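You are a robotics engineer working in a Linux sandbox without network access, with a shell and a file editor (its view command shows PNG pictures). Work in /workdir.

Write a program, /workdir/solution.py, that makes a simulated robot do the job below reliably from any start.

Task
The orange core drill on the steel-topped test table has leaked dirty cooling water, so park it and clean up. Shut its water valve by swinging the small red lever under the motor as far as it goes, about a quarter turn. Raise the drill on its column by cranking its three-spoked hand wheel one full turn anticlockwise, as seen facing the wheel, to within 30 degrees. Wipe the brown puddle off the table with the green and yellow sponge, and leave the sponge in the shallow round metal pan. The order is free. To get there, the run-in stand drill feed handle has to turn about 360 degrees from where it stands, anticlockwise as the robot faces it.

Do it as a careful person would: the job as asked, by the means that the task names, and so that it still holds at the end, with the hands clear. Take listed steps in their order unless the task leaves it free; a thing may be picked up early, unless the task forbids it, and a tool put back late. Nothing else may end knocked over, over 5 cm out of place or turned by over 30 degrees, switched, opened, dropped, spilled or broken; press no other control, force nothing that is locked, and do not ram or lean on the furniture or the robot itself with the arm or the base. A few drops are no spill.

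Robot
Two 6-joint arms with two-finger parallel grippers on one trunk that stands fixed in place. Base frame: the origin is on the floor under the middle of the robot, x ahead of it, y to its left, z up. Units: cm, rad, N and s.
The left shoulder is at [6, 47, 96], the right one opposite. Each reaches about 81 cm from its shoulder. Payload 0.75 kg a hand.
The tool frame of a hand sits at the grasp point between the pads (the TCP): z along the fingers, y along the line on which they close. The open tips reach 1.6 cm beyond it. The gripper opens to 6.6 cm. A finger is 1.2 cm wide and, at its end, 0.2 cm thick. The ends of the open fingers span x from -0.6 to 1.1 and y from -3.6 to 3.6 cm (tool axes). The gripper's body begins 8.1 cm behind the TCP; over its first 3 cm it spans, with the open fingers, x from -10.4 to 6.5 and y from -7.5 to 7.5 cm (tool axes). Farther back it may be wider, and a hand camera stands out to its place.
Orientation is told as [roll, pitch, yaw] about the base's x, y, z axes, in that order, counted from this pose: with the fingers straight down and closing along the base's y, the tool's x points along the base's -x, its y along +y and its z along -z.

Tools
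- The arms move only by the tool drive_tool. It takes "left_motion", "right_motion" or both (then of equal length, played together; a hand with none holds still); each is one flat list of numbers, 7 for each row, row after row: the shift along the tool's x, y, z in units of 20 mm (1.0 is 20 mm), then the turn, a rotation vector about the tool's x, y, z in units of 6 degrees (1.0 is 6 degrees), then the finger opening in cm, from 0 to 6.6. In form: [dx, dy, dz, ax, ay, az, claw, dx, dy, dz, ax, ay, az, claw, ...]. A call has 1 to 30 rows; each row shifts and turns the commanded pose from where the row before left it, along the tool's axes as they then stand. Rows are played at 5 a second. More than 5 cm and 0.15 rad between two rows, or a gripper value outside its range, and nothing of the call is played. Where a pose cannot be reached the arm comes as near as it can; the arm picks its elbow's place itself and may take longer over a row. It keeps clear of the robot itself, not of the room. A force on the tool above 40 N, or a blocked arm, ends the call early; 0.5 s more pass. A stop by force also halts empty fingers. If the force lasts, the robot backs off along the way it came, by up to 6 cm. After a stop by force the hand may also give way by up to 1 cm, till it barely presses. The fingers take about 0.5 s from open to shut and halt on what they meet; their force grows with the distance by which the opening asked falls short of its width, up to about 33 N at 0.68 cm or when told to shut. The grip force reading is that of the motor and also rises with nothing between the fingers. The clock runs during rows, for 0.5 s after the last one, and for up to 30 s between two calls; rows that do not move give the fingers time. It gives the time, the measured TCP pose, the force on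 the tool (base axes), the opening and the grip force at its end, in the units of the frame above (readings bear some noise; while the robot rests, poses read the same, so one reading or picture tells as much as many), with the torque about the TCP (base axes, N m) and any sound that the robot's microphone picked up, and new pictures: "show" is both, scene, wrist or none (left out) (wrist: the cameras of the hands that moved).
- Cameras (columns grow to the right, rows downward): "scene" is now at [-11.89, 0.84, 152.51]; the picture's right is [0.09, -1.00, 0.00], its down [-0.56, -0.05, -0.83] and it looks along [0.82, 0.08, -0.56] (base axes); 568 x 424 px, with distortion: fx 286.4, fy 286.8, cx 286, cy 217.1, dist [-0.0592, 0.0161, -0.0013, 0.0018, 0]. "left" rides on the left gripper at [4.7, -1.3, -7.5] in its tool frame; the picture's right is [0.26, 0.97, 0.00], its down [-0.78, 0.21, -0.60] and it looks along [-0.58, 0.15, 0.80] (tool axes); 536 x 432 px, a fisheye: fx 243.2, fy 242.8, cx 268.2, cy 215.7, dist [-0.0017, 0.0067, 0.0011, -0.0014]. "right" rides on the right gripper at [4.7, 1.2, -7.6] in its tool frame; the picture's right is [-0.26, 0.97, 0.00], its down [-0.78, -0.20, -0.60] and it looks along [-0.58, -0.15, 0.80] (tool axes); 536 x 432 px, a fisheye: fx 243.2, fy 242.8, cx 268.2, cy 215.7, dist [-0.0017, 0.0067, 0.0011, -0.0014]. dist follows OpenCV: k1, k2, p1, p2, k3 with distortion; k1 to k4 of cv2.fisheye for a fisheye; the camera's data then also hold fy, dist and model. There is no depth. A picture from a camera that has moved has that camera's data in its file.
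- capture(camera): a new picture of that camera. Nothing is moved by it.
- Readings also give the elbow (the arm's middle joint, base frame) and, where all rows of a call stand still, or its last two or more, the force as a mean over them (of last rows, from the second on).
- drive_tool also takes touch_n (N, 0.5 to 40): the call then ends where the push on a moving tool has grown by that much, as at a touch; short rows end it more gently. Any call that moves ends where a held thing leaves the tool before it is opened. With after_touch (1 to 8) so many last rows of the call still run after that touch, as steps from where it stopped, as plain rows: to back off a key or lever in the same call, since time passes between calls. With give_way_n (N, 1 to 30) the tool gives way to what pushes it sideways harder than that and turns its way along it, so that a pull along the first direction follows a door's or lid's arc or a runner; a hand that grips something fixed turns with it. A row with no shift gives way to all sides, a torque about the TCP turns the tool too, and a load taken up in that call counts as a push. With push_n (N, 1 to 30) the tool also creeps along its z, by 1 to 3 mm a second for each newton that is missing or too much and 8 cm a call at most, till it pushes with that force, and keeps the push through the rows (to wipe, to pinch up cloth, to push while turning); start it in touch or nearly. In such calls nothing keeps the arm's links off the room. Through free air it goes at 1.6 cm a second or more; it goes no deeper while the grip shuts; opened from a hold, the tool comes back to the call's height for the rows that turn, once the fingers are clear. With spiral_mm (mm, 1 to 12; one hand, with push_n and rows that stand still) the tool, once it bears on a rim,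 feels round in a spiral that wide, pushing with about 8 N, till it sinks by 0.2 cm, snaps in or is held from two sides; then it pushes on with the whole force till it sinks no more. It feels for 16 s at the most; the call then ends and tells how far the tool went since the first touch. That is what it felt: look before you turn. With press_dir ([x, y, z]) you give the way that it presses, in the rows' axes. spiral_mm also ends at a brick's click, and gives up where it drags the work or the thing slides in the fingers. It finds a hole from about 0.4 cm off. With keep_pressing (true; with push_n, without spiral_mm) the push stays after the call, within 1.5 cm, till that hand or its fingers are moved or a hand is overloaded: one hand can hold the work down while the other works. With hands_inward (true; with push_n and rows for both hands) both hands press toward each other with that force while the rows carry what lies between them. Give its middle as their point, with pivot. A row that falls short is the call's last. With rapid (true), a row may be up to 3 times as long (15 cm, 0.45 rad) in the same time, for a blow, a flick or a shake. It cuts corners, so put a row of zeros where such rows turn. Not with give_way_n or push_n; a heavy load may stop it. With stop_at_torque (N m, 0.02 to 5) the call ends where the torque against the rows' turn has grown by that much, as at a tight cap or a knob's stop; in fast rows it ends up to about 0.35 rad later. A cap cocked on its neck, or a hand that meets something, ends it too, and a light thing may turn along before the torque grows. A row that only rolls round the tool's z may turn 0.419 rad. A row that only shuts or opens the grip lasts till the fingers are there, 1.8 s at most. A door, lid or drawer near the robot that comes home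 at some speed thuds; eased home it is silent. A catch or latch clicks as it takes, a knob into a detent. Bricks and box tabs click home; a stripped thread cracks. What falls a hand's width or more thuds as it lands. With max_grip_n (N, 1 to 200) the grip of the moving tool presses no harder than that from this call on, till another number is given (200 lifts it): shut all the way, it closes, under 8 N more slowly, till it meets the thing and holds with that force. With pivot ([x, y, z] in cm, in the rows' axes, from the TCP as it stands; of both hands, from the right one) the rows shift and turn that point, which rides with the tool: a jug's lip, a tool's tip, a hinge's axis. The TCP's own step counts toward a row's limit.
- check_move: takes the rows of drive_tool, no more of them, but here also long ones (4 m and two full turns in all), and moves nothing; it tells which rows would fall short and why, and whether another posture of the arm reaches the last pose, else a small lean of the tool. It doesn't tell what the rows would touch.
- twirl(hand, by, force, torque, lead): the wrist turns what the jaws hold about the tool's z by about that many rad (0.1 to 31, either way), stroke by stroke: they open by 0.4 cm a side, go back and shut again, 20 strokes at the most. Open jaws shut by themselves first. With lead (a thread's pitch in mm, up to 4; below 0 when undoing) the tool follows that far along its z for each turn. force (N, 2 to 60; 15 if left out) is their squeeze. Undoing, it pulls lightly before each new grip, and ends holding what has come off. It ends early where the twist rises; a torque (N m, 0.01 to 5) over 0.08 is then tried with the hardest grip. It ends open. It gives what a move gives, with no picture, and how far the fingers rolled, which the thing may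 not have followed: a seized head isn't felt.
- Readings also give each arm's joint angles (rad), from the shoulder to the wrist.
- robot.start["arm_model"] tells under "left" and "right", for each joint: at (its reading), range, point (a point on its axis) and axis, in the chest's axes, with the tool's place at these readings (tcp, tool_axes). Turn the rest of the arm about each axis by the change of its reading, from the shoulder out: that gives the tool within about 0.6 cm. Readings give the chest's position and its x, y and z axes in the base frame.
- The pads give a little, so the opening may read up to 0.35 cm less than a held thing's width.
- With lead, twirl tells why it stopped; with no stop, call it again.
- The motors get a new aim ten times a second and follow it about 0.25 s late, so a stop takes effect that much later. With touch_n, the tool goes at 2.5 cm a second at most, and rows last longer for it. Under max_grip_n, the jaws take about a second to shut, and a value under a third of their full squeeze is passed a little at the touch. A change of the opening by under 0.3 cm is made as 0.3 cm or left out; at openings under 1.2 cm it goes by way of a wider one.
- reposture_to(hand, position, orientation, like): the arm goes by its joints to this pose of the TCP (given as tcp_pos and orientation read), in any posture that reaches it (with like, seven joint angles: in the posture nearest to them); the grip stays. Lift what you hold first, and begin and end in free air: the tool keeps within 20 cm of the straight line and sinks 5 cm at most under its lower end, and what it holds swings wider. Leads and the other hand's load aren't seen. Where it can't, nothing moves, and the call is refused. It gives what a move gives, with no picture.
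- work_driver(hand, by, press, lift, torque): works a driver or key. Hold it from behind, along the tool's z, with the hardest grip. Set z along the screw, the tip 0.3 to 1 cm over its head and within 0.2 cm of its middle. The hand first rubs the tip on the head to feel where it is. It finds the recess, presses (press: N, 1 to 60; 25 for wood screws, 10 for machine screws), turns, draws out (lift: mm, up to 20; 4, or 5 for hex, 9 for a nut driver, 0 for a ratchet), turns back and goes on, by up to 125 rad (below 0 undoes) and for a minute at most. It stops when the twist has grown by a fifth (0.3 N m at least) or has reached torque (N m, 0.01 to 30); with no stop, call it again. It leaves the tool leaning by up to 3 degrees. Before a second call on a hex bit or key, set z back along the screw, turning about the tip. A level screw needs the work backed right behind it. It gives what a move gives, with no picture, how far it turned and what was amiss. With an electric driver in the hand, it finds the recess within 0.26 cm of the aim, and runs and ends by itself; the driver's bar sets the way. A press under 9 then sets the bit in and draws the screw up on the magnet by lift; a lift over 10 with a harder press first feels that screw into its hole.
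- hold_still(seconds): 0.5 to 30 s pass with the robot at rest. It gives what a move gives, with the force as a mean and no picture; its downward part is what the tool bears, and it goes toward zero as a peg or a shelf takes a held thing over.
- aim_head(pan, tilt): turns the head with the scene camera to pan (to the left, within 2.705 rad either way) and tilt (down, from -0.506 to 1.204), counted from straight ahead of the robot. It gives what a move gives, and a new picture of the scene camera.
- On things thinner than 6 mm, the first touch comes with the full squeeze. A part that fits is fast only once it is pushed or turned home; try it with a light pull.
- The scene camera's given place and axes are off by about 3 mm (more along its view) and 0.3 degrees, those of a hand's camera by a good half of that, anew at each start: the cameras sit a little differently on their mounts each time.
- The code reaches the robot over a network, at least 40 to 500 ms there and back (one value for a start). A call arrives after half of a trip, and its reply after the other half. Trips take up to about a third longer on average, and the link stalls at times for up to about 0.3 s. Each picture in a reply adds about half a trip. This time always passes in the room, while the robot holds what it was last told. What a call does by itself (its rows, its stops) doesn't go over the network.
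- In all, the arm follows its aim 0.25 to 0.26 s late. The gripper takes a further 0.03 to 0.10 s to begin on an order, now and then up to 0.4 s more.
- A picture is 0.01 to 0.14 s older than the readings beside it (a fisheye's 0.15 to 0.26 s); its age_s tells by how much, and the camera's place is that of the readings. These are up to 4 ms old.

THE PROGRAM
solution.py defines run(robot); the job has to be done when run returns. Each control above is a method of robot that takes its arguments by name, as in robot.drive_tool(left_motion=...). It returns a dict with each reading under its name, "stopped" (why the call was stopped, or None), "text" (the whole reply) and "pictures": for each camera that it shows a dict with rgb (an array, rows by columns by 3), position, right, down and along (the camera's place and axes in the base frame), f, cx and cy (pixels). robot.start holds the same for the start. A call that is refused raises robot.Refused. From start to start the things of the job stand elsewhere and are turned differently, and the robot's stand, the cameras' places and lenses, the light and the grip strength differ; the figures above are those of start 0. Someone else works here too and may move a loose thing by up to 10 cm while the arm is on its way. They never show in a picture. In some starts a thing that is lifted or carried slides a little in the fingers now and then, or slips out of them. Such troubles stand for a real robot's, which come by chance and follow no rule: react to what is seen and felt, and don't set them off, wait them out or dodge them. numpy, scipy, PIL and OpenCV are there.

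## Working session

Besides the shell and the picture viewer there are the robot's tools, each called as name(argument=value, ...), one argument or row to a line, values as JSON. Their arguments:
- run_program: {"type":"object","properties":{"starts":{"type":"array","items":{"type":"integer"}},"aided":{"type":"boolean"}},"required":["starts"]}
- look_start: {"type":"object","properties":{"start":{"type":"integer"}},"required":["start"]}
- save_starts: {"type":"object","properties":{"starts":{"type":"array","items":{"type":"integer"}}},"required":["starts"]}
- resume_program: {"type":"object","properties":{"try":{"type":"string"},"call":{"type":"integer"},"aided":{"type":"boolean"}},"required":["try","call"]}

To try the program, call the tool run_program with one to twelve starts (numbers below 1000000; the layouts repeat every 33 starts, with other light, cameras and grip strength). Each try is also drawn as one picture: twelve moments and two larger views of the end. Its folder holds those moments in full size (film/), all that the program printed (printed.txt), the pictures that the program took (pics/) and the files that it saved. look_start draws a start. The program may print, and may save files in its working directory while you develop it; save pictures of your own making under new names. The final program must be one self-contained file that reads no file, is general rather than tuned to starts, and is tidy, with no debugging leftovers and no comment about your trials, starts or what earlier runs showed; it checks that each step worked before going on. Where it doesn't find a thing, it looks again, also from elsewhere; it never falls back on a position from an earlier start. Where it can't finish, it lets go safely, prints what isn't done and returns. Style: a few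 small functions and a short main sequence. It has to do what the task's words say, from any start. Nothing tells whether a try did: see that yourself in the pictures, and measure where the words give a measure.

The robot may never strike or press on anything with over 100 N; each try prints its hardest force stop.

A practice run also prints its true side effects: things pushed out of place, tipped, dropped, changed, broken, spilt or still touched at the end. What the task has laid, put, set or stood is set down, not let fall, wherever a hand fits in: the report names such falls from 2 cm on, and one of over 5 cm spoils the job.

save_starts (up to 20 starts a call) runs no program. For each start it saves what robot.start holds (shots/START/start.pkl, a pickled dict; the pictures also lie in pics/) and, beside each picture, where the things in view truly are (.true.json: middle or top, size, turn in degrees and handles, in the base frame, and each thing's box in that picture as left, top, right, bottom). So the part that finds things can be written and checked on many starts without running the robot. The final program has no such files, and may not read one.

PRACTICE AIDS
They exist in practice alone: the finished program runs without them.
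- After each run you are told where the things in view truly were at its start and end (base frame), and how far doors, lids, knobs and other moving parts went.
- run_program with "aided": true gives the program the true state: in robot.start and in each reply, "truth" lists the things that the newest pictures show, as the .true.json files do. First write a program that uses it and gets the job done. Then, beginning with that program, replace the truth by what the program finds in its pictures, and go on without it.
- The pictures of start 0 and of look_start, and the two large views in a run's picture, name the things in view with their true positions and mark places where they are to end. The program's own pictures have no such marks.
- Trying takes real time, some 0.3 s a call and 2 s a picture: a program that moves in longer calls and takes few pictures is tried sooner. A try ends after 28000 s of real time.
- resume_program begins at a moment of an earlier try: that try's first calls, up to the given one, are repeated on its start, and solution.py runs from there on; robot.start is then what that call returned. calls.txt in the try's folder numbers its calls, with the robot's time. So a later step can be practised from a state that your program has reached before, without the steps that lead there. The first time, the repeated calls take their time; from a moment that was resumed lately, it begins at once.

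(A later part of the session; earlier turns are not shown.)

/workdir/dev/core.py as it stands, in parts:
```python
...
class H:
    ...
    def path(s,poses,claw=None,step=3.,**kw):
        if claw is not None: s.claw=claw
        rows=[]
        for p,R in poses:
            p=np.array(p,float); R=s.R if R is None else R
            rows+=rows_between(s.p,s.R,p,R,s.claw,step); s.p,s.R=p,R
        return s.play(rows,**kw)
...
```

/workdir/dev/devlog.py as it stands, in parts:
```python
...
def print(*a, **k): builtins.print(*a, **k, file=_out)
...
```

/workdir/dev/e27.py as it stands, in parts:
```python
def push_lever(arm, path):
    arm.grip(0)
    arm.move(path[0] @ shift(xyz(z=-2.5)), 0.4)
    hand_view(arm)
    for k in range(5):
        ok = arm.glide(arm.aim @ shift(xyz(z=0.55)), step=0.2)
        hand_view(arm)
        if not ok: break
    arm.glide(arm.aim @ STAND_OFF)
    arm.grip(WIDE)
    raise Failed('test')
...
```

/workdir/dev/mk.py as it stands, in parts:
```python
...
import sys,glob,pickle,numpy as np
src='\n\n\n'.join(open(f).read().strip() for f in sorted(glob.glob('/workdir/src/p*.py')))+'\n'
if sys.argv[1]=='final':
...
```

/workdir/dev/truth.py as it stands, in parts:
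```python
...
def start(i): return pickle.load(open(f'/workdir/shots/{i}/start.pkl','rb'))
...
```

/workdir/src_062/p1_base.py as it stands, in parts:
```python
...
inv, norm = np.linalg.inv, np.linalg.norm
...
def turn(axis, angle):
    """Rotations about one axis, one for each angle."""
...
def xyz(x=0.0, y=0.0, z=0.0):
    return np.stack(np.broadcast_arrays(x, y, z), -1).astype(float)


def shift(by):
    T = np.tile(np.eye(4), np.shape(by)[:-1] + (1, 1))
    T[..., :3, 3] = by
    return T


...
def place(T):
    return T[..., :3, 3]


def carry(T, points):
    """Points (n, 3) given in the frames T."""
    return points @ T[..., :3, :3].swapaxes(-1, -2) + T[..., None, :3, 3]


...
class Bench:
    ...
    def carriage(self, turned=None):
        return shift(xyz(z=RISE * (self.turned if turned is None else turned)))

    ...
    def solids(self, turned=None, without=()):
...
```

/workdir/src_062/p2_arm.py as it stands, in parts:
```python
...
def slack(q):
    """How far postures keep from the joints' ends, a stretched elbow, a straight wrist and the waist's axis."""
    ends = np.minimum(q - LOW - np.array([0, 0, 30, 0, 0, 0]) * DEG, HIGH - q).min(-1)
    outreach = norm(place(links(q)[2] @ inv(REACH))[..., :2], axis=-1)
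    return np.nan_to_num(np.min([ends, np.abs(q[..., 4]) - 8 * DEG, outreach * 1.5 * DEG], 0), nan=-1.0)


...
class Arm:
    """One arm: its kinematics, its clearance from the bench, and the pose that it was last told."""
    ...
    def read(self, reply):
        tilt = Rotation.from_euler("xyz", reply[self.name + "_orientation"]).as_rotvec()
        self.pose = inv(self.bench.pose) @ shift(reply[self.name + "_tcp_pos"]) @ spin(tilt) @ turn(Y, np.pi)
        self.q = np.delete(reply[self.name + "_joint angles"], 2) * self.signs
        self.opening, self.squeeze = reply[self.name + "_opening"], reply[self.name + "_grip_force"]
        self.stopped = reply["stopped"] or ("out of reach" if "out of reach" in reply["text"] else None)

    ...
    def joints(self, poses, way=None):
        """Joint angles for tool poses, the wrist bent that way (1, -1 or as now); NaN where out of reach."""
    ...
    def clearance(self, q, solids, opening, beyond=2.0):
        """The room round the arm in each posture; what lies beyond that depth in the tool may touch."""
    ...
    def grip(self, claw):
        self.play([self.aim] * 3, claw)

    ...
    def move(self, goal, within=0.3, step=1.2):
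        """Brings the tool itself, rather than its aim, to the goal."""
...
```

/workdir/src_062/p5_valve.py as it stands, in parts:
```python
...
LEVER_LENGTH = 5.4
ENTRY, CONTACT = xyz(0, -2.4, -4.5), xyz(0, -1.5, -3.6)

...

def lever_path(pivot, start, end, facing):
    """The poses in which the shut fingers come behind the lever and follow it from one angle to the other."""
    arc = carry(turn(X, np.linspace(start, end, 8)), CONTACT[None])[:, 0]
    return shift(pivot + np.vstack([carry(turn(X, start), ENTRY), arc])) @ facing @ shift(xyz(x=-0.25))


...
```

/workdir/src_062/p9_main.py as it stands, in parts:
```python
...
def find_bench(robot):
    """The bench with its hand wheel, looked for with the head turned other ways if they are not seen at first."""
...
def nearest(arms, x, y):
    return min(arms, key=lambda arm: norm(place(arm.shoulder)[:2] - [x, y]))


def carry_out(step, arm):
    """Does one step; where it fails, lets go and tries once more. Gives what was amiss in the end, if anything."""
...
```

View /workdir/pics/m.png

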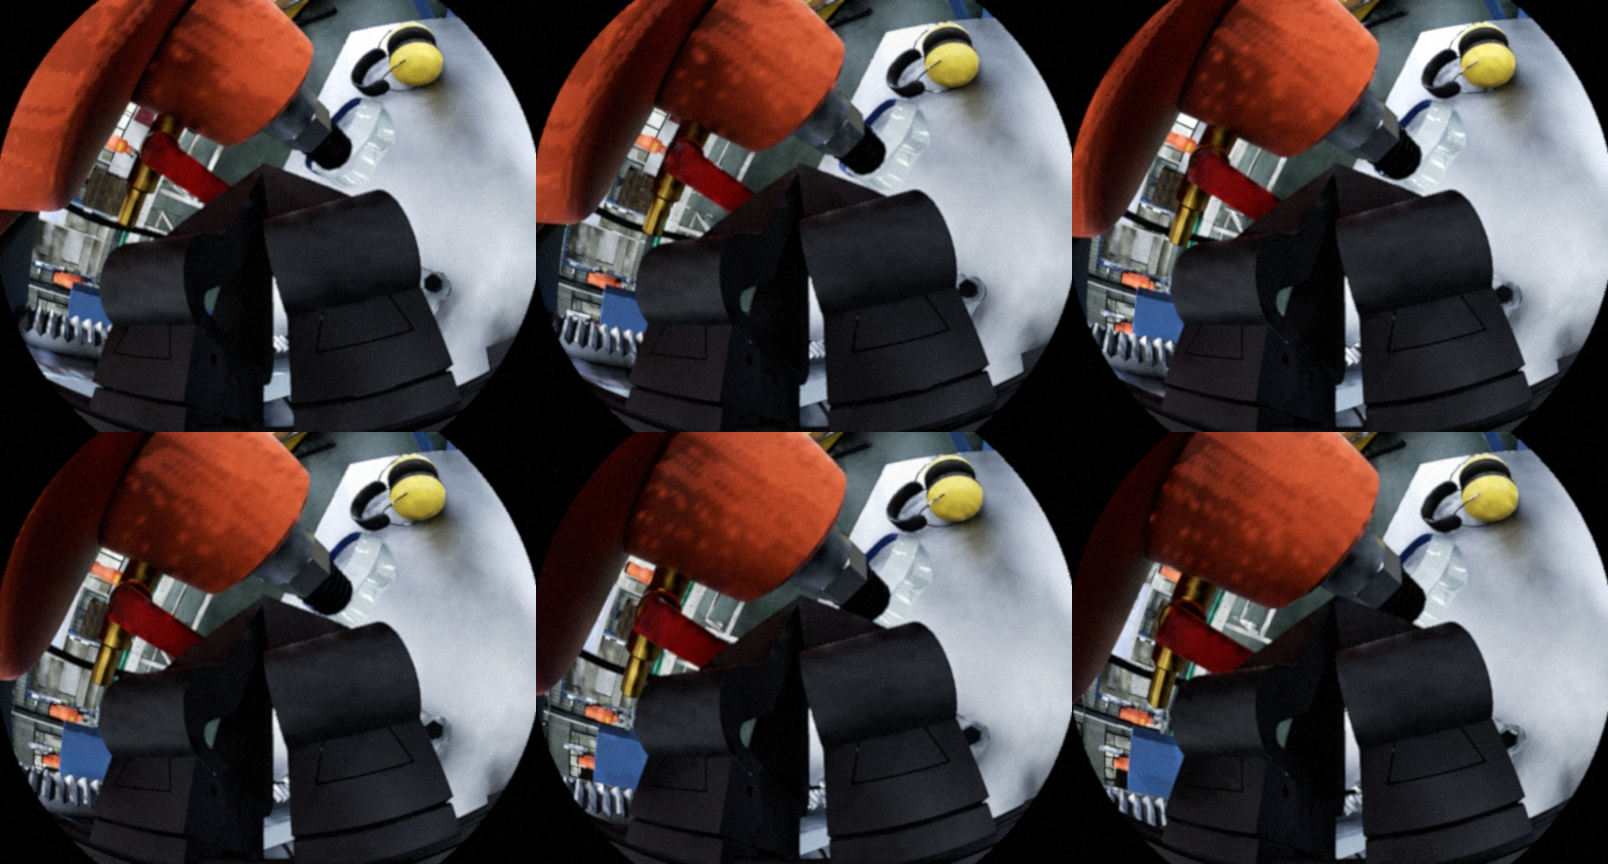

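```bash
cd /workdir && cat dev/ed.py; grep -l "def lever_path" src/*; python3 - <<'E'
import sys,glob; sys.path.insert(0,'dev')
f=[p for p in glob.glob('src/p*.py') if 'def lever_path' in open(p).read()][0]
s=open(f).read()
s=s.replace("ENTRY, CONTACT = xyz(0, -2.4, -4.5), xyz(0, -1.5, -3.6)","ENTRY, CONTACT = xyz(0, -2.4, -5.0), xyz(0, -1.5, -3.6)")
s=s.replace('''    arc = carry(turn(X, np.linspace(start, end, 8)), CONTACT[None])[:, 0]
    return shift(pivot + np.vstack([carry(turn(X, start), ENTRY), arc])) @ facing @ shift(xyz(x=-0.25))
''','''    entry = carry(turn(X, start), ENTRY) + facing[:3, Z] * xyz(0, 0.9, 0.9)  # slanted fingers bulge toward the hand
    arc = carry(turn(X, np.linspace(start, end, 8)), CONTACT[None])[:, 0]
    return shift(pivot + np.vstack([entry, arc])) @ facing @ shift(xyz(x=-0.25))
''')
s=s.replace('''def push_lever(arm, path):
    arm.grip(0)
    arm.move(path[0] @ shift(xyz(z=-2.5)), 0.4)
    if arm.move(path[0], 0.45):
''','''def push_lever(arm, path):
    """Swings the lever with the shut fingers, provided that at least their tips have got behind it."""
    arm.grip(0)
    arm.move(path[0] @ shift(xyz(z=-2.5)), 0.4)
    arm.move(path[0], 0.45)
    if norm(place(path[0] - arm.pose)) < 1.6:
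''')
open(f,'w').write(s)
E
diff -r src src_062; cat > dev/e28.py <<'E'
_plan_push = plan_push
def plan_push(arm, pivot):
    f, w = _plan_push(arm, pivot); print('facing z', (f[:3,2]*100).round(), 'y', (f[:3,1]*100).round(), w); return f, w
def run(robot):
    bench = find_bench(robot)
    arms = [Arm(robot, bench, name) for name in ("left", "right")]
    arm = nearest(arms, -25, 0)
    print(carry_out(raise_drill, arm))
    print(carry_out(shut_valve, arm))
E
python3 dev/mk.py e28.py; cat dev/t8[0-9].py | grep -n "start.pkl" | head -3; ls shots | head -50 | tr '\n' ' '
```

```text
def sub(f,a,b,n=1):
    f='/workdir/src/'+f;s=open(f).read(); assert s.count(a)>=1,(f,a); open(f,'w').write(s.replace(a,b) if n==0 else s.replace(a,b,n))
def span(f,a,b,new):
    f='/workdir/src/'+f;s=open(f).read(); i=s.index(a); j=s.index(b,i) if b else len(s); open(f,'w').write(s[:i]+new+s[j:])
src/p5_valve.py
diff -r src/p5_valve.py src_062/p5_valve.py
4c4
< ENTRY, CONTACT = xyz(0, -2.4, -5.0), xyz(0, -1.5, -3.6)
---
> ENTRY, CONTACT = xyz(0, -2.4, -4.5), xyz(0, -1.5, -3.6)
23d22
<     entry = carry(turn(X, start), ENTRY) + facing[:3, Z] * xyz(0, 0.9, 0.9)  # slanted fingers bulge toward the hand
25c24
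<     return shift(pivot + np.vstack([entry, arc])) @ facing @ shift(xyz(x=-0.25))
---
>     return shift(pivot + np.vstack([carry(turn(X, start), ENTRY), arc])) @ facing @ shift(xyz(x=-0.25))
51d49
<     """Swings the lever with the shut fingers, provided that at least their tips have got behind it."""
54,55c52
<     arm.move(path[0], 0.45)
<     if norm(place(path[0] - arm.pose)) < 1.6:
---
>     if arm.move(path[0], 0.45):
0 1 10 1000 1001 1002 1003 1004 1005 1006 1007 1008 1009 1010 1011 1012 1013 1014 1015 1016 1017 1018 1019 1020 1021 1022 1023 1024 1025 1026 1027 1028 1029 1030 1031 1032 1033 1034 1035 1036 1037 1038 1039 1040 1041 1042 1043 1044 1045 1046 
```

```bash
cd /workdir && cat > dev/t90.py <<'E'
import sys,glob,pickle,types,numpy as np
from multiprocessing import Pool
def load(d):
    m=types.ModuleType('s'); exec('\n\n'.join(open(f).read() for f in sorted(glob.glob(f'/workdir/{d}/p*.py'))),m.__dict__); return m
A,B=load('src_062'),load('src')
def one(k):
    st=pickle.load(open(f'/workdir/shots/{k}/start.pkl','rb'))
    robot=types.SimpleNamespace(start=st,Refused=Exception)
    out='%2d'%(k%33)
    for S in (A,B):
        try: bench=S.find_bench(robot)
        except Exception as e: return out+' '+str(e)
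        arm=S.nearest([S.Arm(robot,bench,n) for n in('left','right')],-25,0)
        bench.turned=S.FULL_TURN
        pivot=S.PIVOT+S.place(bench.carriage())
        f,w=S.plan_push(arm,pivot)
        p=S.lever_path(pivot,S.LEVER_OPEN,S.LEVER_SHUT,f)
        out+=' | z %-16s y %-16s %2d slack %4.0f room %.1f'%((f[:3,2]*100).round().astype(int),(f[:3,1]*100).round().astype(int),w,S.slack(arm.joints(p[0],w))/S.DEG,arm.clearance(arm.joints(p[0],w),bench.solids(),0))
    return out
with Pool(4) as P: print('\n'.join(sorted(P.map(one,range(1000,1033)))))
E
time python3 dev/t90.py
```

```text
 0 | z [ 97 -26   0]    y [-26 -97   0]     1 slack   25 room 1.0 | z [ 97 -26   0]    y [-26 -97   0]     1 slack   24 room 0.8
 1 | z [ 97 -26   0]    y [-26 -97   0]     1 slack   25 room 1.0 | z [ 97 -26   0]    y [-26 -97   0]     1 slack   25 room 0.8
 2 | z [ 97 -26   0]    y [-22 -84  50]    -1 slack   29 room 1.0 | z [ 97 -26   0]    y [-22 -84  50]    -1 slack   29 room 0.9
 3 | z [ 97 -26   0]    y [-26 -97   0]     1 slack   26 room 1.0 | z [ 97 -26   0]    y [-26 -97   0]     1 slack   26 room 0.8
 4 | z [ 97 -26   0]    y [-26 -97   0]     1 slack   26 room 1.0 | z [ 97 -26   0]    y [-26 -97   0]     1 slack   25 room 0.8
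 5 | z [ 97 -26   0]    y [-26 -97   0]     1 slack   27 room 1.0 | z [ 97 -26   0]    y [-26 -97   0]     1 slack   26 room 0.8
 6 | z [ 84 -48 -26]    y [-55 -69 -48]     1 slack   18 room 0.8 | z [ 84 -48 -26]    y [-55 -69 -48]     1 slack   18 room 0.5
 7 | z [ 97 -26   0]    y [-26 -97   0]     1 slack   26 room 1.0 | z [ 97 -26   0]    y [-26 -97   0]     1 slack   25 room 0.8
 8 | z [ 97 -26   0]    y [-26 -97   0]     1 slack   25 room 1.0 | z [ 97 -26   0]    y [-26 -97   0]     1 slack   24 room 0.8
 9 | z [ 97 -26   0]    y [-22 -84  50]    -1 slack   29 room 1.0 | z [100   0   0]    y [  0 -87  50]    -1 slack   30 room 1.3
10 | z [ 97 -26   0]    y [-22 -84  50]    -1 slack   28 room 1.0 | z [ 97 -26   0]    y [-22 -84  50]    -1 slack   28 room 0.9
11 | z [ 97 -26   0]    y [-26 -97   0]     1 slack   25 room 1.0 | z [ 97 -26   0]    y [-26 -97   0]     1 slack   25 room 0.8
12 | z [ 97 -26   0]    y [-26 -97   0]     1 slack   32 room 1.0 | z [ 97 -26   0]    y [-26 -97   0]     1 slack   31 room 0.8
13 | z [ 97 -26   0]    y [-26 -97   0]     1 slack   33 room 1.0 | z [ 97 -26   0]    y [-26 -97   0]     1 slack   32 room 0.8
14 | z [ 97 -26   0]    y [-26 -97   0]     1 slack   26 room 1.0 | z [ 97 -26   0]    y [-26 -97   0]     1 slack   25 room 0.8
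15 | z [ 97 -26   0]    y [-26 -97   0]     1 slack   26 room 1.0 | z [ 97 -26   0]    y [-26 -97   0]     1 slack   25 room 0.8
16 | z [ 97 -26   0]    y [-26 -97   0]     1 slack   26 room 1.0 | z [ 97 -26   0]    y [-26 -97   0]     1 slack   26 room 0.8
17 | z [ 97 -26   0]    y [-26 -97   0]     1 slack   27 room 1.0 | z [ 97 -26   0]    y [-26 -97   0]     1 slack   26 room 0.8
18 | z [ 97 -26   0]    y [-26 -97   0]     1 slack   22 room 1.0 | z [ 97 -26   0]    y [-26 -97   0]     1 slack   22 room 0.8
19 | z [ 97 -26   0]    y [-26 -97   0]     1 slack   23 room 1.0 | z [ 97 -26   0]    y [-26 -97   0]     1 slack   22 room 0.8
20 | z [ 97 -26   0]    y [-26 -97   0]     1 slack   17 room 1.0 | z [ 97 -26   0]    y [-26 -97   0]     1 slack   16 room 0.8
21 | z [ 97 -26   0]    y [-26 -97   0]     1 slack   25 room 1.0 | z [ 97 -26   0]    y [-26 -97   0]     1 slack   25 room 0.8
22 | z [ 97 -26   0]    y [-26 -97   0]     1 slack   25 room 1.0 | z [ 97 -26   0]    y [-26 -97   0]     1 slack   25 room 0.8
23 | z [ 97 -26   0]    y [-26 -97   0]     1 slack   22 room 1.0 | z [ 97 -26   0]    y [-26 -97   0]     1 slack   22 room 0.8
24 | z [ 97 -26   0]    y [-26 -97   0]     1 slack   26 room 1.0 | z [ 97 -26   0]    y [-26 -97   0]     1 slack   25 room 0.8
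25 | z [ 97 -26   0]    y [-26 -97   0]     1 slack   26 room 1.0 | z [ 97 -26   0]    y [-26 -97   0]     1 slack   25 room 0.8
26 | z [ 97 -26   0]    y [-26 -97   0]     1 slack   26 room 1.0 | z [ 97 -26   0]    y [-26 -97   0]     1 slack   26 room 0.8
27 | z [ 97 -26   0]    y [-26 -97   0]     1 slack   25 room 1.0 | z [ 97 -26   0]    y [-26 -97   0]     1 slack   25 room 0.8
28 | z [ 87 -50   0]    y [-43 -75  50]     1 slack   20 room 0.8 | z [ 87 -50   0]    y [-43 -75 -50]     1 slack   20 room 0.5
29 | z [ 97 -26   0]    y [-26 -97   0]     1 slack   21 room 1.0 | z [ 97 -26   0]    y [-26 -97   0]     1 slack   21 room 0.8
30 | z [ 97 -26   0]    y [-26 -97   0]     1 slack   16 room 1.0 | z [ 97 -26   0]    y [-26 -97   0]     1 slack   16 room 0.8
31 | z [ 97 -26   0]    y [-26 -97   0]     1 slack   25 room 1.0 | z [ 97 -26   0]    y [-26 -97   0]     1 slack   24 room 0.8
32 | z [ 97 -26   0]    y [-26 -97   0]     1 slack   33 room 1.0 | z [ 97 -26   0]    y [-26 -97   0]     1 slack   33 room 0.8
real	0m30.677s
user	0m58.756s
sys	0m1.413s
```

run_program(
  starts=[501,468,105,534,523,86,451,9],
)

```text
start 501: the program ran to its end; ended at 129 s after 74 calls; force stops 3, the hardest at 57 N; side effects: sponge was laid on the spill, not wiped over it; picture: runs/066_start501/film.png
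truly, at the start (base frame, cm): run-in stand drill water valve middle [25.3, -71.3, 92.1], turned to 80.0 degrees (shut 0.0, open 80.0); run-in stand drill feed handle middle [26.2, -60.4, 108.5], turned to 0.1 degrees (shut 0.0, open 360.0); sponge middle [61.3, -22.1, 73.6]; drip pan middle [52.7, -13.1, 73.5], turned -135.0 degrees; run-in stand drill carriage lock middle [40.0, -59.0, 109.0], turned to 0.0 degrees (shut 0.0, open 180.0); run-in stand drill carriage middle [27.4, -71.6, 110.5], slid to -0.0 (shut 0.0, open 26.0); run-in stand drill plug middle [55.7, -50.1, 86.0], turned -135.0 degrees; run-in stand drill cord middle [46.6, -67.5, 84.8]; run-in stand drill spindle middle [22.6, -76.4, 88.0], turned to 0.0 degrees (shut 0.0, open 360.0)
truly, at the end (base frame, cm): run-in stand drill water valve middle [26.5, -70.2, 102.9], turned to 0.0 degrees (shut 0.0, open 80.0); run-in stand drill feed handle middle [26.2, -60.4, 117.1], turned to -352.8 degrees (shut 0.0, open 360.0); sponge middle [61.3, -22.1, 73.6]; drip pan middle [52.7, -13.1, 73.5], turned -135.0 degrees; run-in stand drill spindle middle [22.6, -76.4, 96.7], turned to 0.0 degrees (shut 0.0, open 360.0); run-in stand drill carriage middle [27.4, -71.6, 119.1], slid to 8.62 (shut 0.0, open 26.0); run-in stand drill cord middle [45.0, -67.2, 89.8]; run-in stand drill carriage lock middle [40.0, -59.0, 117.6], turned to -0.0 degrees (shut 0.0, open 180.0); run-in stand drill switch middle [31.2, -68.2, 131.9], turned to -25.0 degrees (shut -25.0, open 25.0); safety goggles middle [26.2, -95.5, 75.7], turned -150.0 degrees; run-in stand drill plug middle [55.7, -50.1, 86.0], turned -135.0 degrees
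truly, parts that move: run-in stand drill water valve turns from 0 (shut) to 80 (open) degrees: 80 at the start, -0 to 80 on the way, 0 at the end; run-in stand drill feed handle turns from 0 (shut) to 360 (open) degrees: 0.1 at the start, -353.8 to 0.1 on the way, -352.8 at the end; run-in stand drill carriage lock turns from 0 (shut) to 180 (open) degrees: 0 at the start, 0 to 0 on the way, -0 at the end; run-in stand drill carriage slides from 0 (shut) to 260 (open) mm: -0 at the start, -0 to 86.4 on the way, 86.2 at the end; run-in stand drill spindle turns from 0 (shut) to 360 (open) degrees: 0 at the start, 0 to 0 on the way, 0 at the end; run-in stand volts dial turns from 0 (shut) to 180 (open) degrees: 0 at the start, 0 to 0 on the way, 0 at the end; run-in stand drill switch turns from -25 (shut) to 25 (open) degrees: -25 at the start, -25 to -25 on the way, -25 at the end

start 468: the program ran to its end; ended at 161 s after 82 calls; force stops 1, the hardest at 43 N; side effects: sponge was laid on the spill, not wiped over it; picture: runs/066_start468/film.png
truly, at the start (base frame, cm): run-in stand drill water valve middle [25.3, -71.3, 92.1], turned to 80.0 degrees (shut 0.0, open 80.0); run-in stand drill feed handle middle [26.2, -60.4, 108.5], turned to 0.1 degrees (shut 0.0, open 360.0); sponge middle [61.3, -22.1, 73.6]; drip pan middle [52.7, -13.1, 73.5], turned -135.0 degrees; run-in stand drill carriage lock middle [40.0, -59.0, 109.0], turned to 0.0 degrees (shut 0.0, open 180.0); run-in stand drill carriage middle [27.4, -71.6, 110.5], slid to -0.0 (shut 0.0, open 26.0); run-in stand drill plug middle [55.7, -50.1, 86.0], turned -135.0 degrees; run-in stand drill cord middle [46.6, -67.5, 84.8]; run-in stand drill spindle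 middle [22.6, -76.4, 88.0], turned to 0.0 degrees (shut 0.0, open 360.0)
truly, at the end (base frame, cm): run-in stand drill water valve middle [26.5, -70.2, 102.7], turned to 1.6 degrees (shut 0.0, open 80.0); run-in stand drill feed handle middle [26.2, -60.4, 116.9], turned to -345.4 degrees (shut 0.0, open 360.0); sponge middle [61.3, -22.1, 73.6]; drip pan middle [52.7, -13.1, 73.5], turned -135.0 degrees; run-in stand drill spindle middle [22.6, -76.4, 96.5], turned to 0.0 degrees (shut 0.0, open 360.0); run-in stand drill carriage middle [27.4, -71.6, 119.0], slid to 8.44 (shut 0.0, open 26.0); run-in stand drill cord middle [45.0, -67.2, 89.7]; run-in stand drill carriage lock middle [40.0, -59.0, 117.4], turned to -0.0 degrees (shut 0.0, open 180.0); safety goggles middle [26.2, -95.5, 75.7], turned -150.0 degrees; run-in stand drill switch middle [31.2, -68.2, 131.7], turned to -25.0 degrees (shut -25.0, open 25.0); run-in stand drill plug middle [55.7, -50.1, 86.0], turned -135.0 degrees; ear defenders middle [10.6, -105.4, 76.1], turned -115.0 degrees
truly, parts that move: run-in stand drill water valve turns from 0 (shut) to 80 (open) degrees: 80 at the start, 1.6 to 80 on the way, 1.6 at the end; run-in stand drill feed handle turns from 0 (shut) to 360 (open) degrees: 0.1 at the start, -346.3 to 1.8 on the way, -345.4 at the end; run-in stand drill carriage lock turns from 0 (shut) to 180 (open) degrees: 0 at the start, 0 to 0 on the way, -0 at the end; run-in stand drill carriage slides from 0 (shut) to 260 (open) mm: -0 at the start, -0.4 to 84.6 on the way, 84.4 at the end; run-in stand drill spindle turns from 0 (shut) to 360 (open) degrees: 0 at the start, 0 to 0 on the way, 0 at the end; run-in stand drill switch turns from -25 (shut) to 25 (open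) degrees: -25 at the start, -25 to -25 on the way, -25 at the end

start 105: the program ran to its end; ended at 125 s after 74 calls; force stops 2, the hardest at 47 N; side effects: sponge was laid on the spill, not wiped over it; picture: runs/066_start105/film.png
truly, at the start (base frame, cm): run-in stand drill water valve middle [25.3, -71.3, 92.1], turned to 80.0 degrees (shut 0.0, open 80.0); run-in stand drill feed handle middle [26.2, -60.4, 108.5], turned to 0.1 degrees (shut 0.0, open 360.0); sponge middle [61.3, -22.1, 73.6]; drip pan middle [52.7, -13.1, 73.5], turned -135.0 degrees; run-in stand drill carriage lock middle [40.0, -59.0, 109.0], turned to 0.0 degrees (shut 0.0, open 180.0); run-in stand drill carriage middle [27.4, -71.6, 110.5], slid to -0.0 (shut 0.0, open 26.0); run-in stand drill plug middle [55.7, -50.1, 86.0], turned -135.0 degrees; run-in stand drill cord middle [46.6, -67.5, 84.8]; run-in stand drill spindle middle [22.6, -76.4, 88.0], turned to 0.0 degrees (shut 0.0, open 360.0)
truly, at the end (base frame, cm): run-in stand drill water valve middle [26.5, -70.2, 102.9], turned to 0.0 degrees (shut 0.0, open 80.0); run-in stand drill feed handle middle [26.2, -60.4, 117.1], turned to -352.6 degrees (shut 0.0, open 360.0); sponge middle [61.3, -22.1, 73.6]; drip pan middle [52.7, -13.1, 73.5], turned -135.0 degrees; run-in stand drill spindle middle [22.6, -76.4, 96.6], turned to 0.0 degrees (shut 0.0, open 360.0); run-in stand drill carriage middle [27.4, -71.6, 119.1], slid to 8.62 (shut 0.0, open 26.0); run-in stand drill cord middle [45.0, -67.2, 89.8]; run-in stand drill carriage lock middle [40.0, -59.0, 117.6], turned to -0.0 degrees (shut 0.0, open 180.0); run-in stand drill switch middle [31.2, -68.2, 131.9], turned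 to -25.0 degrees (shut -25.0, open 25.0); safety goggles middle [26.2, -95.5, 75.7], turned -150.0 degrees; run-in stand drill plug middle [55.7, -50.1, 86.0], turned -135.0 degrees
truly, parts that move: run-in stand drill water valve turns from 0 (shut) to 80 (open) degrees: 80 at the start, -0 to 80 on the way, 0 at the end; run-in stand drill feed handle turns from 0 (shut) to 360 (open) degrees: 0.1 at the start, -353.7 to 3.5 on the way, -352.6 at the end; run-in stand drill carriage lock turns from 0 (shut) to 180 (open) degrees: 0 at the start, 0 to 0 on the way, -0 at the end; run-in stand drill carriage slides from 0 (shut) to 260 (open) mm: -0 at the start, -0.9 to 86.4 on the way, 86.2 at the end; run-in stand drill spindle turns from 0 (shut) to 360 (open) degrees: 0 at the start, 0 to 0 on the way, 0 at the end; run-in stand volts dial turns from 0 (shut) to 180 (open) degrees: 0 at the start, 0 to 0 on the way, 0 at the end; run-in stand drill switch turns from -25 (shut) to 25 (open) degrees: -25 at the start, -25 to -25 on the way, -25 at the end

start 534: the program ran to its end; ended at 146 s after 81 calls; force stops 2, the hardest at 58 N; side effects: sponge was laid on the spill, not wiped over it; picture: runs/066_start534/film.png
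truly, at the start (base frame, cm): run-in stand drill water valve middle [25.3, -71.3, 92.1], turned to 80.0 degrees (shut 0.0, open 80.0); run-in stand drill feed handle middle [26.2, -60.4, 108.5], turned to 0.1 degrees (shut 0.0, open 360.0); sponge middle [61.3, -22.1, 73.6]; drip pan middle [52.7, -13.1, 73.5], turned -135.0 degrees; run-in stand drill carriage lock middle [40.0, -59.0, 109.0], turned to 0.0 degrees (shut 0.0, open 180.0); run-in stand drill carriage middle [27.4, -71.6, 110.5], slid to -0.0 (shut 0.0, open 26.0); run-in stand drill plug middle [55.7, -50.1, 86.0], turned -135.0 degrees; run-in stand drill cord middle [46.6, -67.5, 84.8]; run-in stand drill spindle middle [22.6, -76.4, 88.0], turned to 0.0 degrees (shut 0.0, open 360.0)
truly, at the end (base frame, cm): run-in stand drill water valve middle [26.5, -70.2, 102.9], turned to 0.0 degrees (shut 0.0, open 80.0); run-in stand drill feed handle middle [26.2, -60.4, 117.1], turned to -353.9 degrees (shut 0.0, open 360.0); sponge middle [61.3, -22.1, 73.6]; drip pan middle [52.7, -13.1, 73.5], turned -135.0 degrees; run-in stand drill spindle middle [22.6, -76.4, 96.7], turned to 0.0 degrees (shut 0.0, open 360.0); run-in stand drill carriage middle [27.4, -71.6, 119.2], slid to 8.65 (shut 0.0, open 26.0); run-in stand drill cord middle [45.0, -67.2, 89.8]; run-in stand drill carriage lock middle [40.0, -59.0, 117.6], turned to -0.0 degrees (shut 0.0, open 180.0); safety goggles middle [26.2, -95.5, 75.7], turned -150.0 degrees; run-in stand drill switch middle [31.2, -68.2, 131.9], turned to -25.0 degrees (shut -25.0, open 25.0); run-in stand drill plug middle [55.7, -50.1, 86.0], turned -135.0 degrees
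truly, parts that move: run-in stand drill water valve turns from 0 (shut) to 80 (open) degrees: 80 at the start, -0 to 80 on the way, 0 at the end; run-in stand drill feed handle turns from 0 (shut) to 360 (open) degrees: 0.1 at the start, -354.7 to 1.5 on the way, -353.9 at the end; run-in stand drill carriage lock turns from 0 (shut) to 180 (open) degrees: 0 at the start, 0 to 0 on the way, -0 at the end; run-in stand drill carriage slides from 0 (shut) to 260 (open) mm: -0 at the start, -0.4 to 86.7 on the way, 86.5 at the end; run-in stand drill spindle turns from 0 (shut) to 360 (open) degrees: 0 at the start, 0 to 0 on the way, 0 at the end; run-in stand volts dial turns from 0 (shut) to 180 (open) degrees: 0 at the start, 0 to 0 on the way, 0 at the end; run-in stand drill switch turns from -25 (shut) to 25 (open) degrees: -25 at the start, -25 to -25 on the way, -25 at the end

start 523: the program ran to its end; ended at 122 s after 64 calls; force stops 2, the hardest at 40 N; side effects: sponge was laid on the spill, not wiped over it; picture: runs/066_start523/film.png
truly, at the start (base frame, cm): run-in stand drill water valve middle [74.9, 35.9, 92.1], turned to 80.0 degrees (shut 0.0, open 80.0); run-in stand drill feed handle middle [63.9, 36.8, 108.5], turned to 0.1 degrees (shut 0.0, open 360.0); sponge middle [24.1, 76.2, 73.6]; drip pan middle [16.6, 63.3, 73.5], turned -45.0 degrees; run-in stand drill carriage lock middle [62.5, 50.6, 109.0], turned to 0.0 degrees (shut 0.0, open 180.0); run-in stand drill plug middle [53.6, 66.3, 86.0], turned -45.0 degrees; run-in stand drill switch middle [71.7, 41.8, 123.3], turned to -25.0 degrees (shut -25.0, open 25.0)
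truly, at the end (base frame, cm): run-in stand drill water valve middle [73.7, 37.1, 103.0], turned to 0.0 degrees (shut 0.0, open 80.0); run-in stand drill feed handle middle [63.9, 36.8, 117.2], turned to -355.3 degrees (shut 0.0, open 360.0); sponge middle [24.1, 76.2, 73.6]; drip pan middle [16.6, 63.3, 73.5], turned -45.0 degrees; run-in stand drill spindle middle [79.9, 33.2, 96.7], turned to 0.0 degrees (shut 0.0, open 360.0); run-in stand drill carriage middle [75.2, 38.0, 119.2], slid to 8.68 (shut 0.0, open 26.0); run-in stand drill cord middle [70.7, 55.6, 89.8]; run-in stand drill carriage lock middle [62.5, 50.6, 117.7], turned to 0.0 degrees (shut 0.0, open 180.0); run-in stand drill switch middle [71.7, 41.8, 132.0], turned to -25.0 degrees (shut -25.0, open 25.0); safety goggles middle [99.0, 36.8, 75.7], turned -60.0 degrees; run-in stand drill plug middle [53.6, 66.3, 86.0], turned -45.0 degrees
truly, parts that move: run-in stand drill water valve turns from 0 (shut) to 80 (open) degrees: 80 at the start, 0 to 80 on the way, 0 at the end; run-in stand drill feed handle turns from 0 (shut) to 360 (open) degrees: 0.1 at the start, -357 to 1.1 on the way, -355.3 at the end; run-in stand drill carriage lock turns from 0 (shut) to 180 (open) degrees: 0 at the start, 0 to 0 on the way, 0 at the end; run-in stand drill switch turns from -25 (shut) to 25 (open) degrees: -25 at the start, -25 to -25 on the way, -25 at the end; run-in stand drill carriage slides from 0 (shut) to 260 (open) mm: -0 at the start, -0.3 to 87.2 on the way, 86.8 at the end; run-in stand volts dial turns from 0 (shut) to 180 (open) degrees: 0 at the start, 0 to 0 on the way, 0 at the end; run-in stand drill spindle turns from 0 (shut) to 360 (open) degrees: 0 at the start, 0 to 0 on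 the way, 0 at the end

start 86: the program ran to its end; ended at 129 s after 71 calls; force stops 6, the hardest at 40 N; side effects: sponge was laid on the spill, not wiped over it; picture: runs/066_start86/film.png
truly, at the start (base frame, cm): run-in stand drill water valve middle [78.3, -32.5, 92.1], turned to 80.0 degrees (shut 0.0, open 80.0); run-in stand drill feed handle middle [71.2, -24.2, 108.5], turned to 0.1 degrees (shut 0.0, open 360.0); sponge middle [73.8, 27.7, 73.6]; drip pan middle [56.5, 28.0, 73.5], turned -90.0 degrees
truly, at the end (base frame, cm): run-in stand drill water valve middle [78.3, -30.9, 103.2], turned to 0.0 degrees (shut 0.0, open 80.0); run-in stand drill feed handle middle [71.2, -24.2, 117.4], turned to -362.2 degrees (shut 0.0, open 360.0); sponge middle [73.8, 27.7, 73.6]; drip pan middle [56.5, 28.0, 73.5], turned -90.0 degrees; run-in stand drill spindle middle [80.0, -38.0, 96.9], turned to 0.0 degrees (shut 0.0, open 360.0); run-in stand drill carriage middle [80.0, -31.3, 119.4], slid to 8.85 (shut 0.0, open 26.0); run-in stand drill cord middle [89.3, -15.7, 90.0]; run-in stand drill carriage lock middle [80.0, -13.4, 117.9], turned to -0.0 degrees (shut 0.0, open 180.0); safety goggles middle [96.0, -49.0, 75.7], turned -105.0 degrees; run-in stand drill plug middle [84.8, 4.0, 86.0], turned -90.0 degrees; ear defenders middle [92.0, -67.0, 76.1], turned -70.0 degrees
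truly, parts that move: run-in stand drill water valve turns from 0 (shut) to 80 (open) degrees: 80 at the start, -0 to 80 on the way, 0 at the end; run-in stand drill feed handle turns from 0 (shut) to 360 (open) degrees: 0.1 at the start, -363.1 to 1.7 on the way, -362.2 at the end; run-in stand drill carriage slides from 0 (shut) to 260 (open) mm: -0 at the start, -0.4 to 88.7 on the way, 88.5 at the end; run-in stand drill switch turns from -25 (shut) to 25 (open) degrees: -25 at the start, -25 to -25 on the way, -25 at the end; run-in stand drill carriage lock turns from 0 (shut) to 180 (open) degrees: 0 at the start, 0 to 0 on the way, -0 at the end; run-in stand drill spindle turns from 0 (shut) to 360 (open) degrees: 0 at the start, 0 to 0 on the way, 0 at the end; run-in stand volts dial turns from 0 (shut) to 180 (open) degrees: 0 at the start, 0 to 0 on the way, 0 at the end; run-in stand power switch turns from 0 (shut) to 90 (open) degrees: 0 at the start, 0 to 0 on the way, 0 at the end

start 451: the program ran to its end; ended at 222 s after 113 calls; force stops 0; side effects: sponge was laid on the spill, not wiped over it; picture: runs/066_start451/film.png
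truly, at the start (base frame, cm): run-in stand drill water valve middle [73.3, -32.5, 92.1], turned to 80.0 degrees (shut 0.0, open 80.0); run-in stand drill feed handle middle [66.2, -24.2, 108.5], turned to 0.1 degrees (shut 0.0, open 360.0); sponge middle [69.8, 28.9, 73.6]; drip pan middle [51.5, 28.0, 73.5], turned -90.0 degrees
truly, at the end (base frame, cm): run-in stand drill water valve middle [73.3, -30.9, 102.9], turned to 0.0 degrees (shut 0.0, open 80.0); run-in stand drill feed handle middle [66.2, -24.2, 117.1], turned to -353.3 degrees (shut 0.0, open 360.0); sponge middle [69.8, 28.9, 73.6]; drip pan middle [51.5, 28.0, 73.5], turned -90.0 degrees; run-in stand drill spindle middle [75.0, -38.0, 96.7], turned to 0.0 degrees (shut 0.0, open 360.0); run-in stand drill carriage middle [75.0, -31.3, 119.2], slid to 8.63 (shut 0.0, open 26.0); run-in stand drill cord middle [84.3, -15.7, 89.8]; run-in stand drill carriage lock middle [75.0, -13.4, 117.6], turned to -0.0 degrees (shut 0.0, open 180.0); run-in stand drill switch middle [75.3, -26.2, 131.9], turned to -25.0 degrees (shut -25.0, open 25.0); safety goggles middle [91.0, -49.0, 75.7], turned -105.0 degrees; run-in stand drill plug middle [79.8, 4.0, 86.0], turned -90.0 degrees
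truly, parts that move: run-in stand drill water valve turns from 0 (shut) to 80 (open) degrees: 80 at the start, -0 to 80 on the way, 0 at the end; run-in stand drill feed handle turns from 0 (shut) to 360 (open) degrees: 0.1 at the start, -354.4 to 0.1 on the way, -353.3 at the end; run-in stand drill switch turns from -25 (shut) to 25 (open) degrees: -25 at the start, -25 to -25 on the way, -25 at the end; run-in stand drill carriage slides from 0 (shut) to 260 (open) mm: -0 at the start, -0 to 86.6 on the way, 86.3 at the end; run-in stand drill carriage lock turns from 0 (shut) to 180 (open) degrees: 0 at the start, 0 to 0 on the way, -0 at the end; run-in stand drill spindle turns from 0 (shut) to 360 (open) degrees: 0 at the start, 0 to 0 on the way, 0 at the end

start 9: the program ran to its end; ended at 119 s after 69 calls; force stops 2, the hardest at 40 N; side effects: sponge was laid on the spill, not wiped over it; picture: runs/066_start9/film.png
truly, at the start (base frame, cm): run-in stand drill water valve middle [73.3, -37.5, 92.1], turned to 80.0 degrees (shut 0.0, open 80.0); run-in stand drill feed handle middle [66.2, -29.2, 108.5], turned to 0.1 degrees (shut 0.0, open 360.0); sponge middle [71.5, 24.6, 73.6]; drip pan middle [57.4, 23.4, 73.5], turned 178.0 degrees
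truly, at the end (base frame, cm): run-in stand drill water valve middle [73.3, -35.9, 103.0], turned to 0.0 degrees (shut 0.0, open 80.0); run-in stand drill feed handle middle [66.2, -29.2, 117.2], turned to -355.5 degrees (shut 0.0, open 360.0); sponge middle [71.5, 24.6, 73.6]; drip pan middle [57.4, 23.4, 73.5], turned 178.0 degrees; run-in stand drill spindle middle [75.0, -43.0, 96.7], turned to 0.0 degrees (shut 0.0, open 360.0); run-in stand drill carriage middle [75.0, -36.3, 119.2], slid to 8.69 (shut 0.0, open 26.0); run-in stand drill cord middle [84.3, -20.7, 89.8]; run-in stand drill carriage lock middle [75.0, -18.4, 117.7], turned to -0.0 degrees (shut 0.0, open 180.0); safety goggles middle [91.0, -54.0, 75.7], turned -105.0 degrees; run-in stand drill switch middle [75.3, -31.2, 132.0], turned to -25.0 degrees (shut -25.0, open 25.0); run-in stand drill plug middle [79.8, -1.0, 86.0], turned -90.0 degrees; ear defenders middle [87.0, -72.0, 76.1], turned -70.0 degrees
truly, parts that move: run-in stand drill water valve turns from 0 (shut) to 80 (open) degrees: 80 at the start, -0 to 80 on the way, 0 at the end; run-in stand drill feed handle turns from 0 (shut) to 360 (open) degrees: 0.1 at the start, -356.2 to 1.2 on the way, -355.5 at the end; run-in stand drill carriage slides from 0 (shut) to 260 (open) mm: -0 at the start, -0.3 to 87 on the way, 86.9 at the end; run-in stand drill carriage lock turns from 0 (shut) to 180 (open) degrees: 0 at the start, 0 to 0 on the way, -0 at the end; run-in stand drill switch turns from -25 (shut) to 25 (open) degrees: -25 at the start, -25 to -25 on the way, -25 at the end; run-in stand drill spindle turns from 0 (shut) to 360 (open) degrees: 0 at the start, 0 to 0 on the way, 0 at the end
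```

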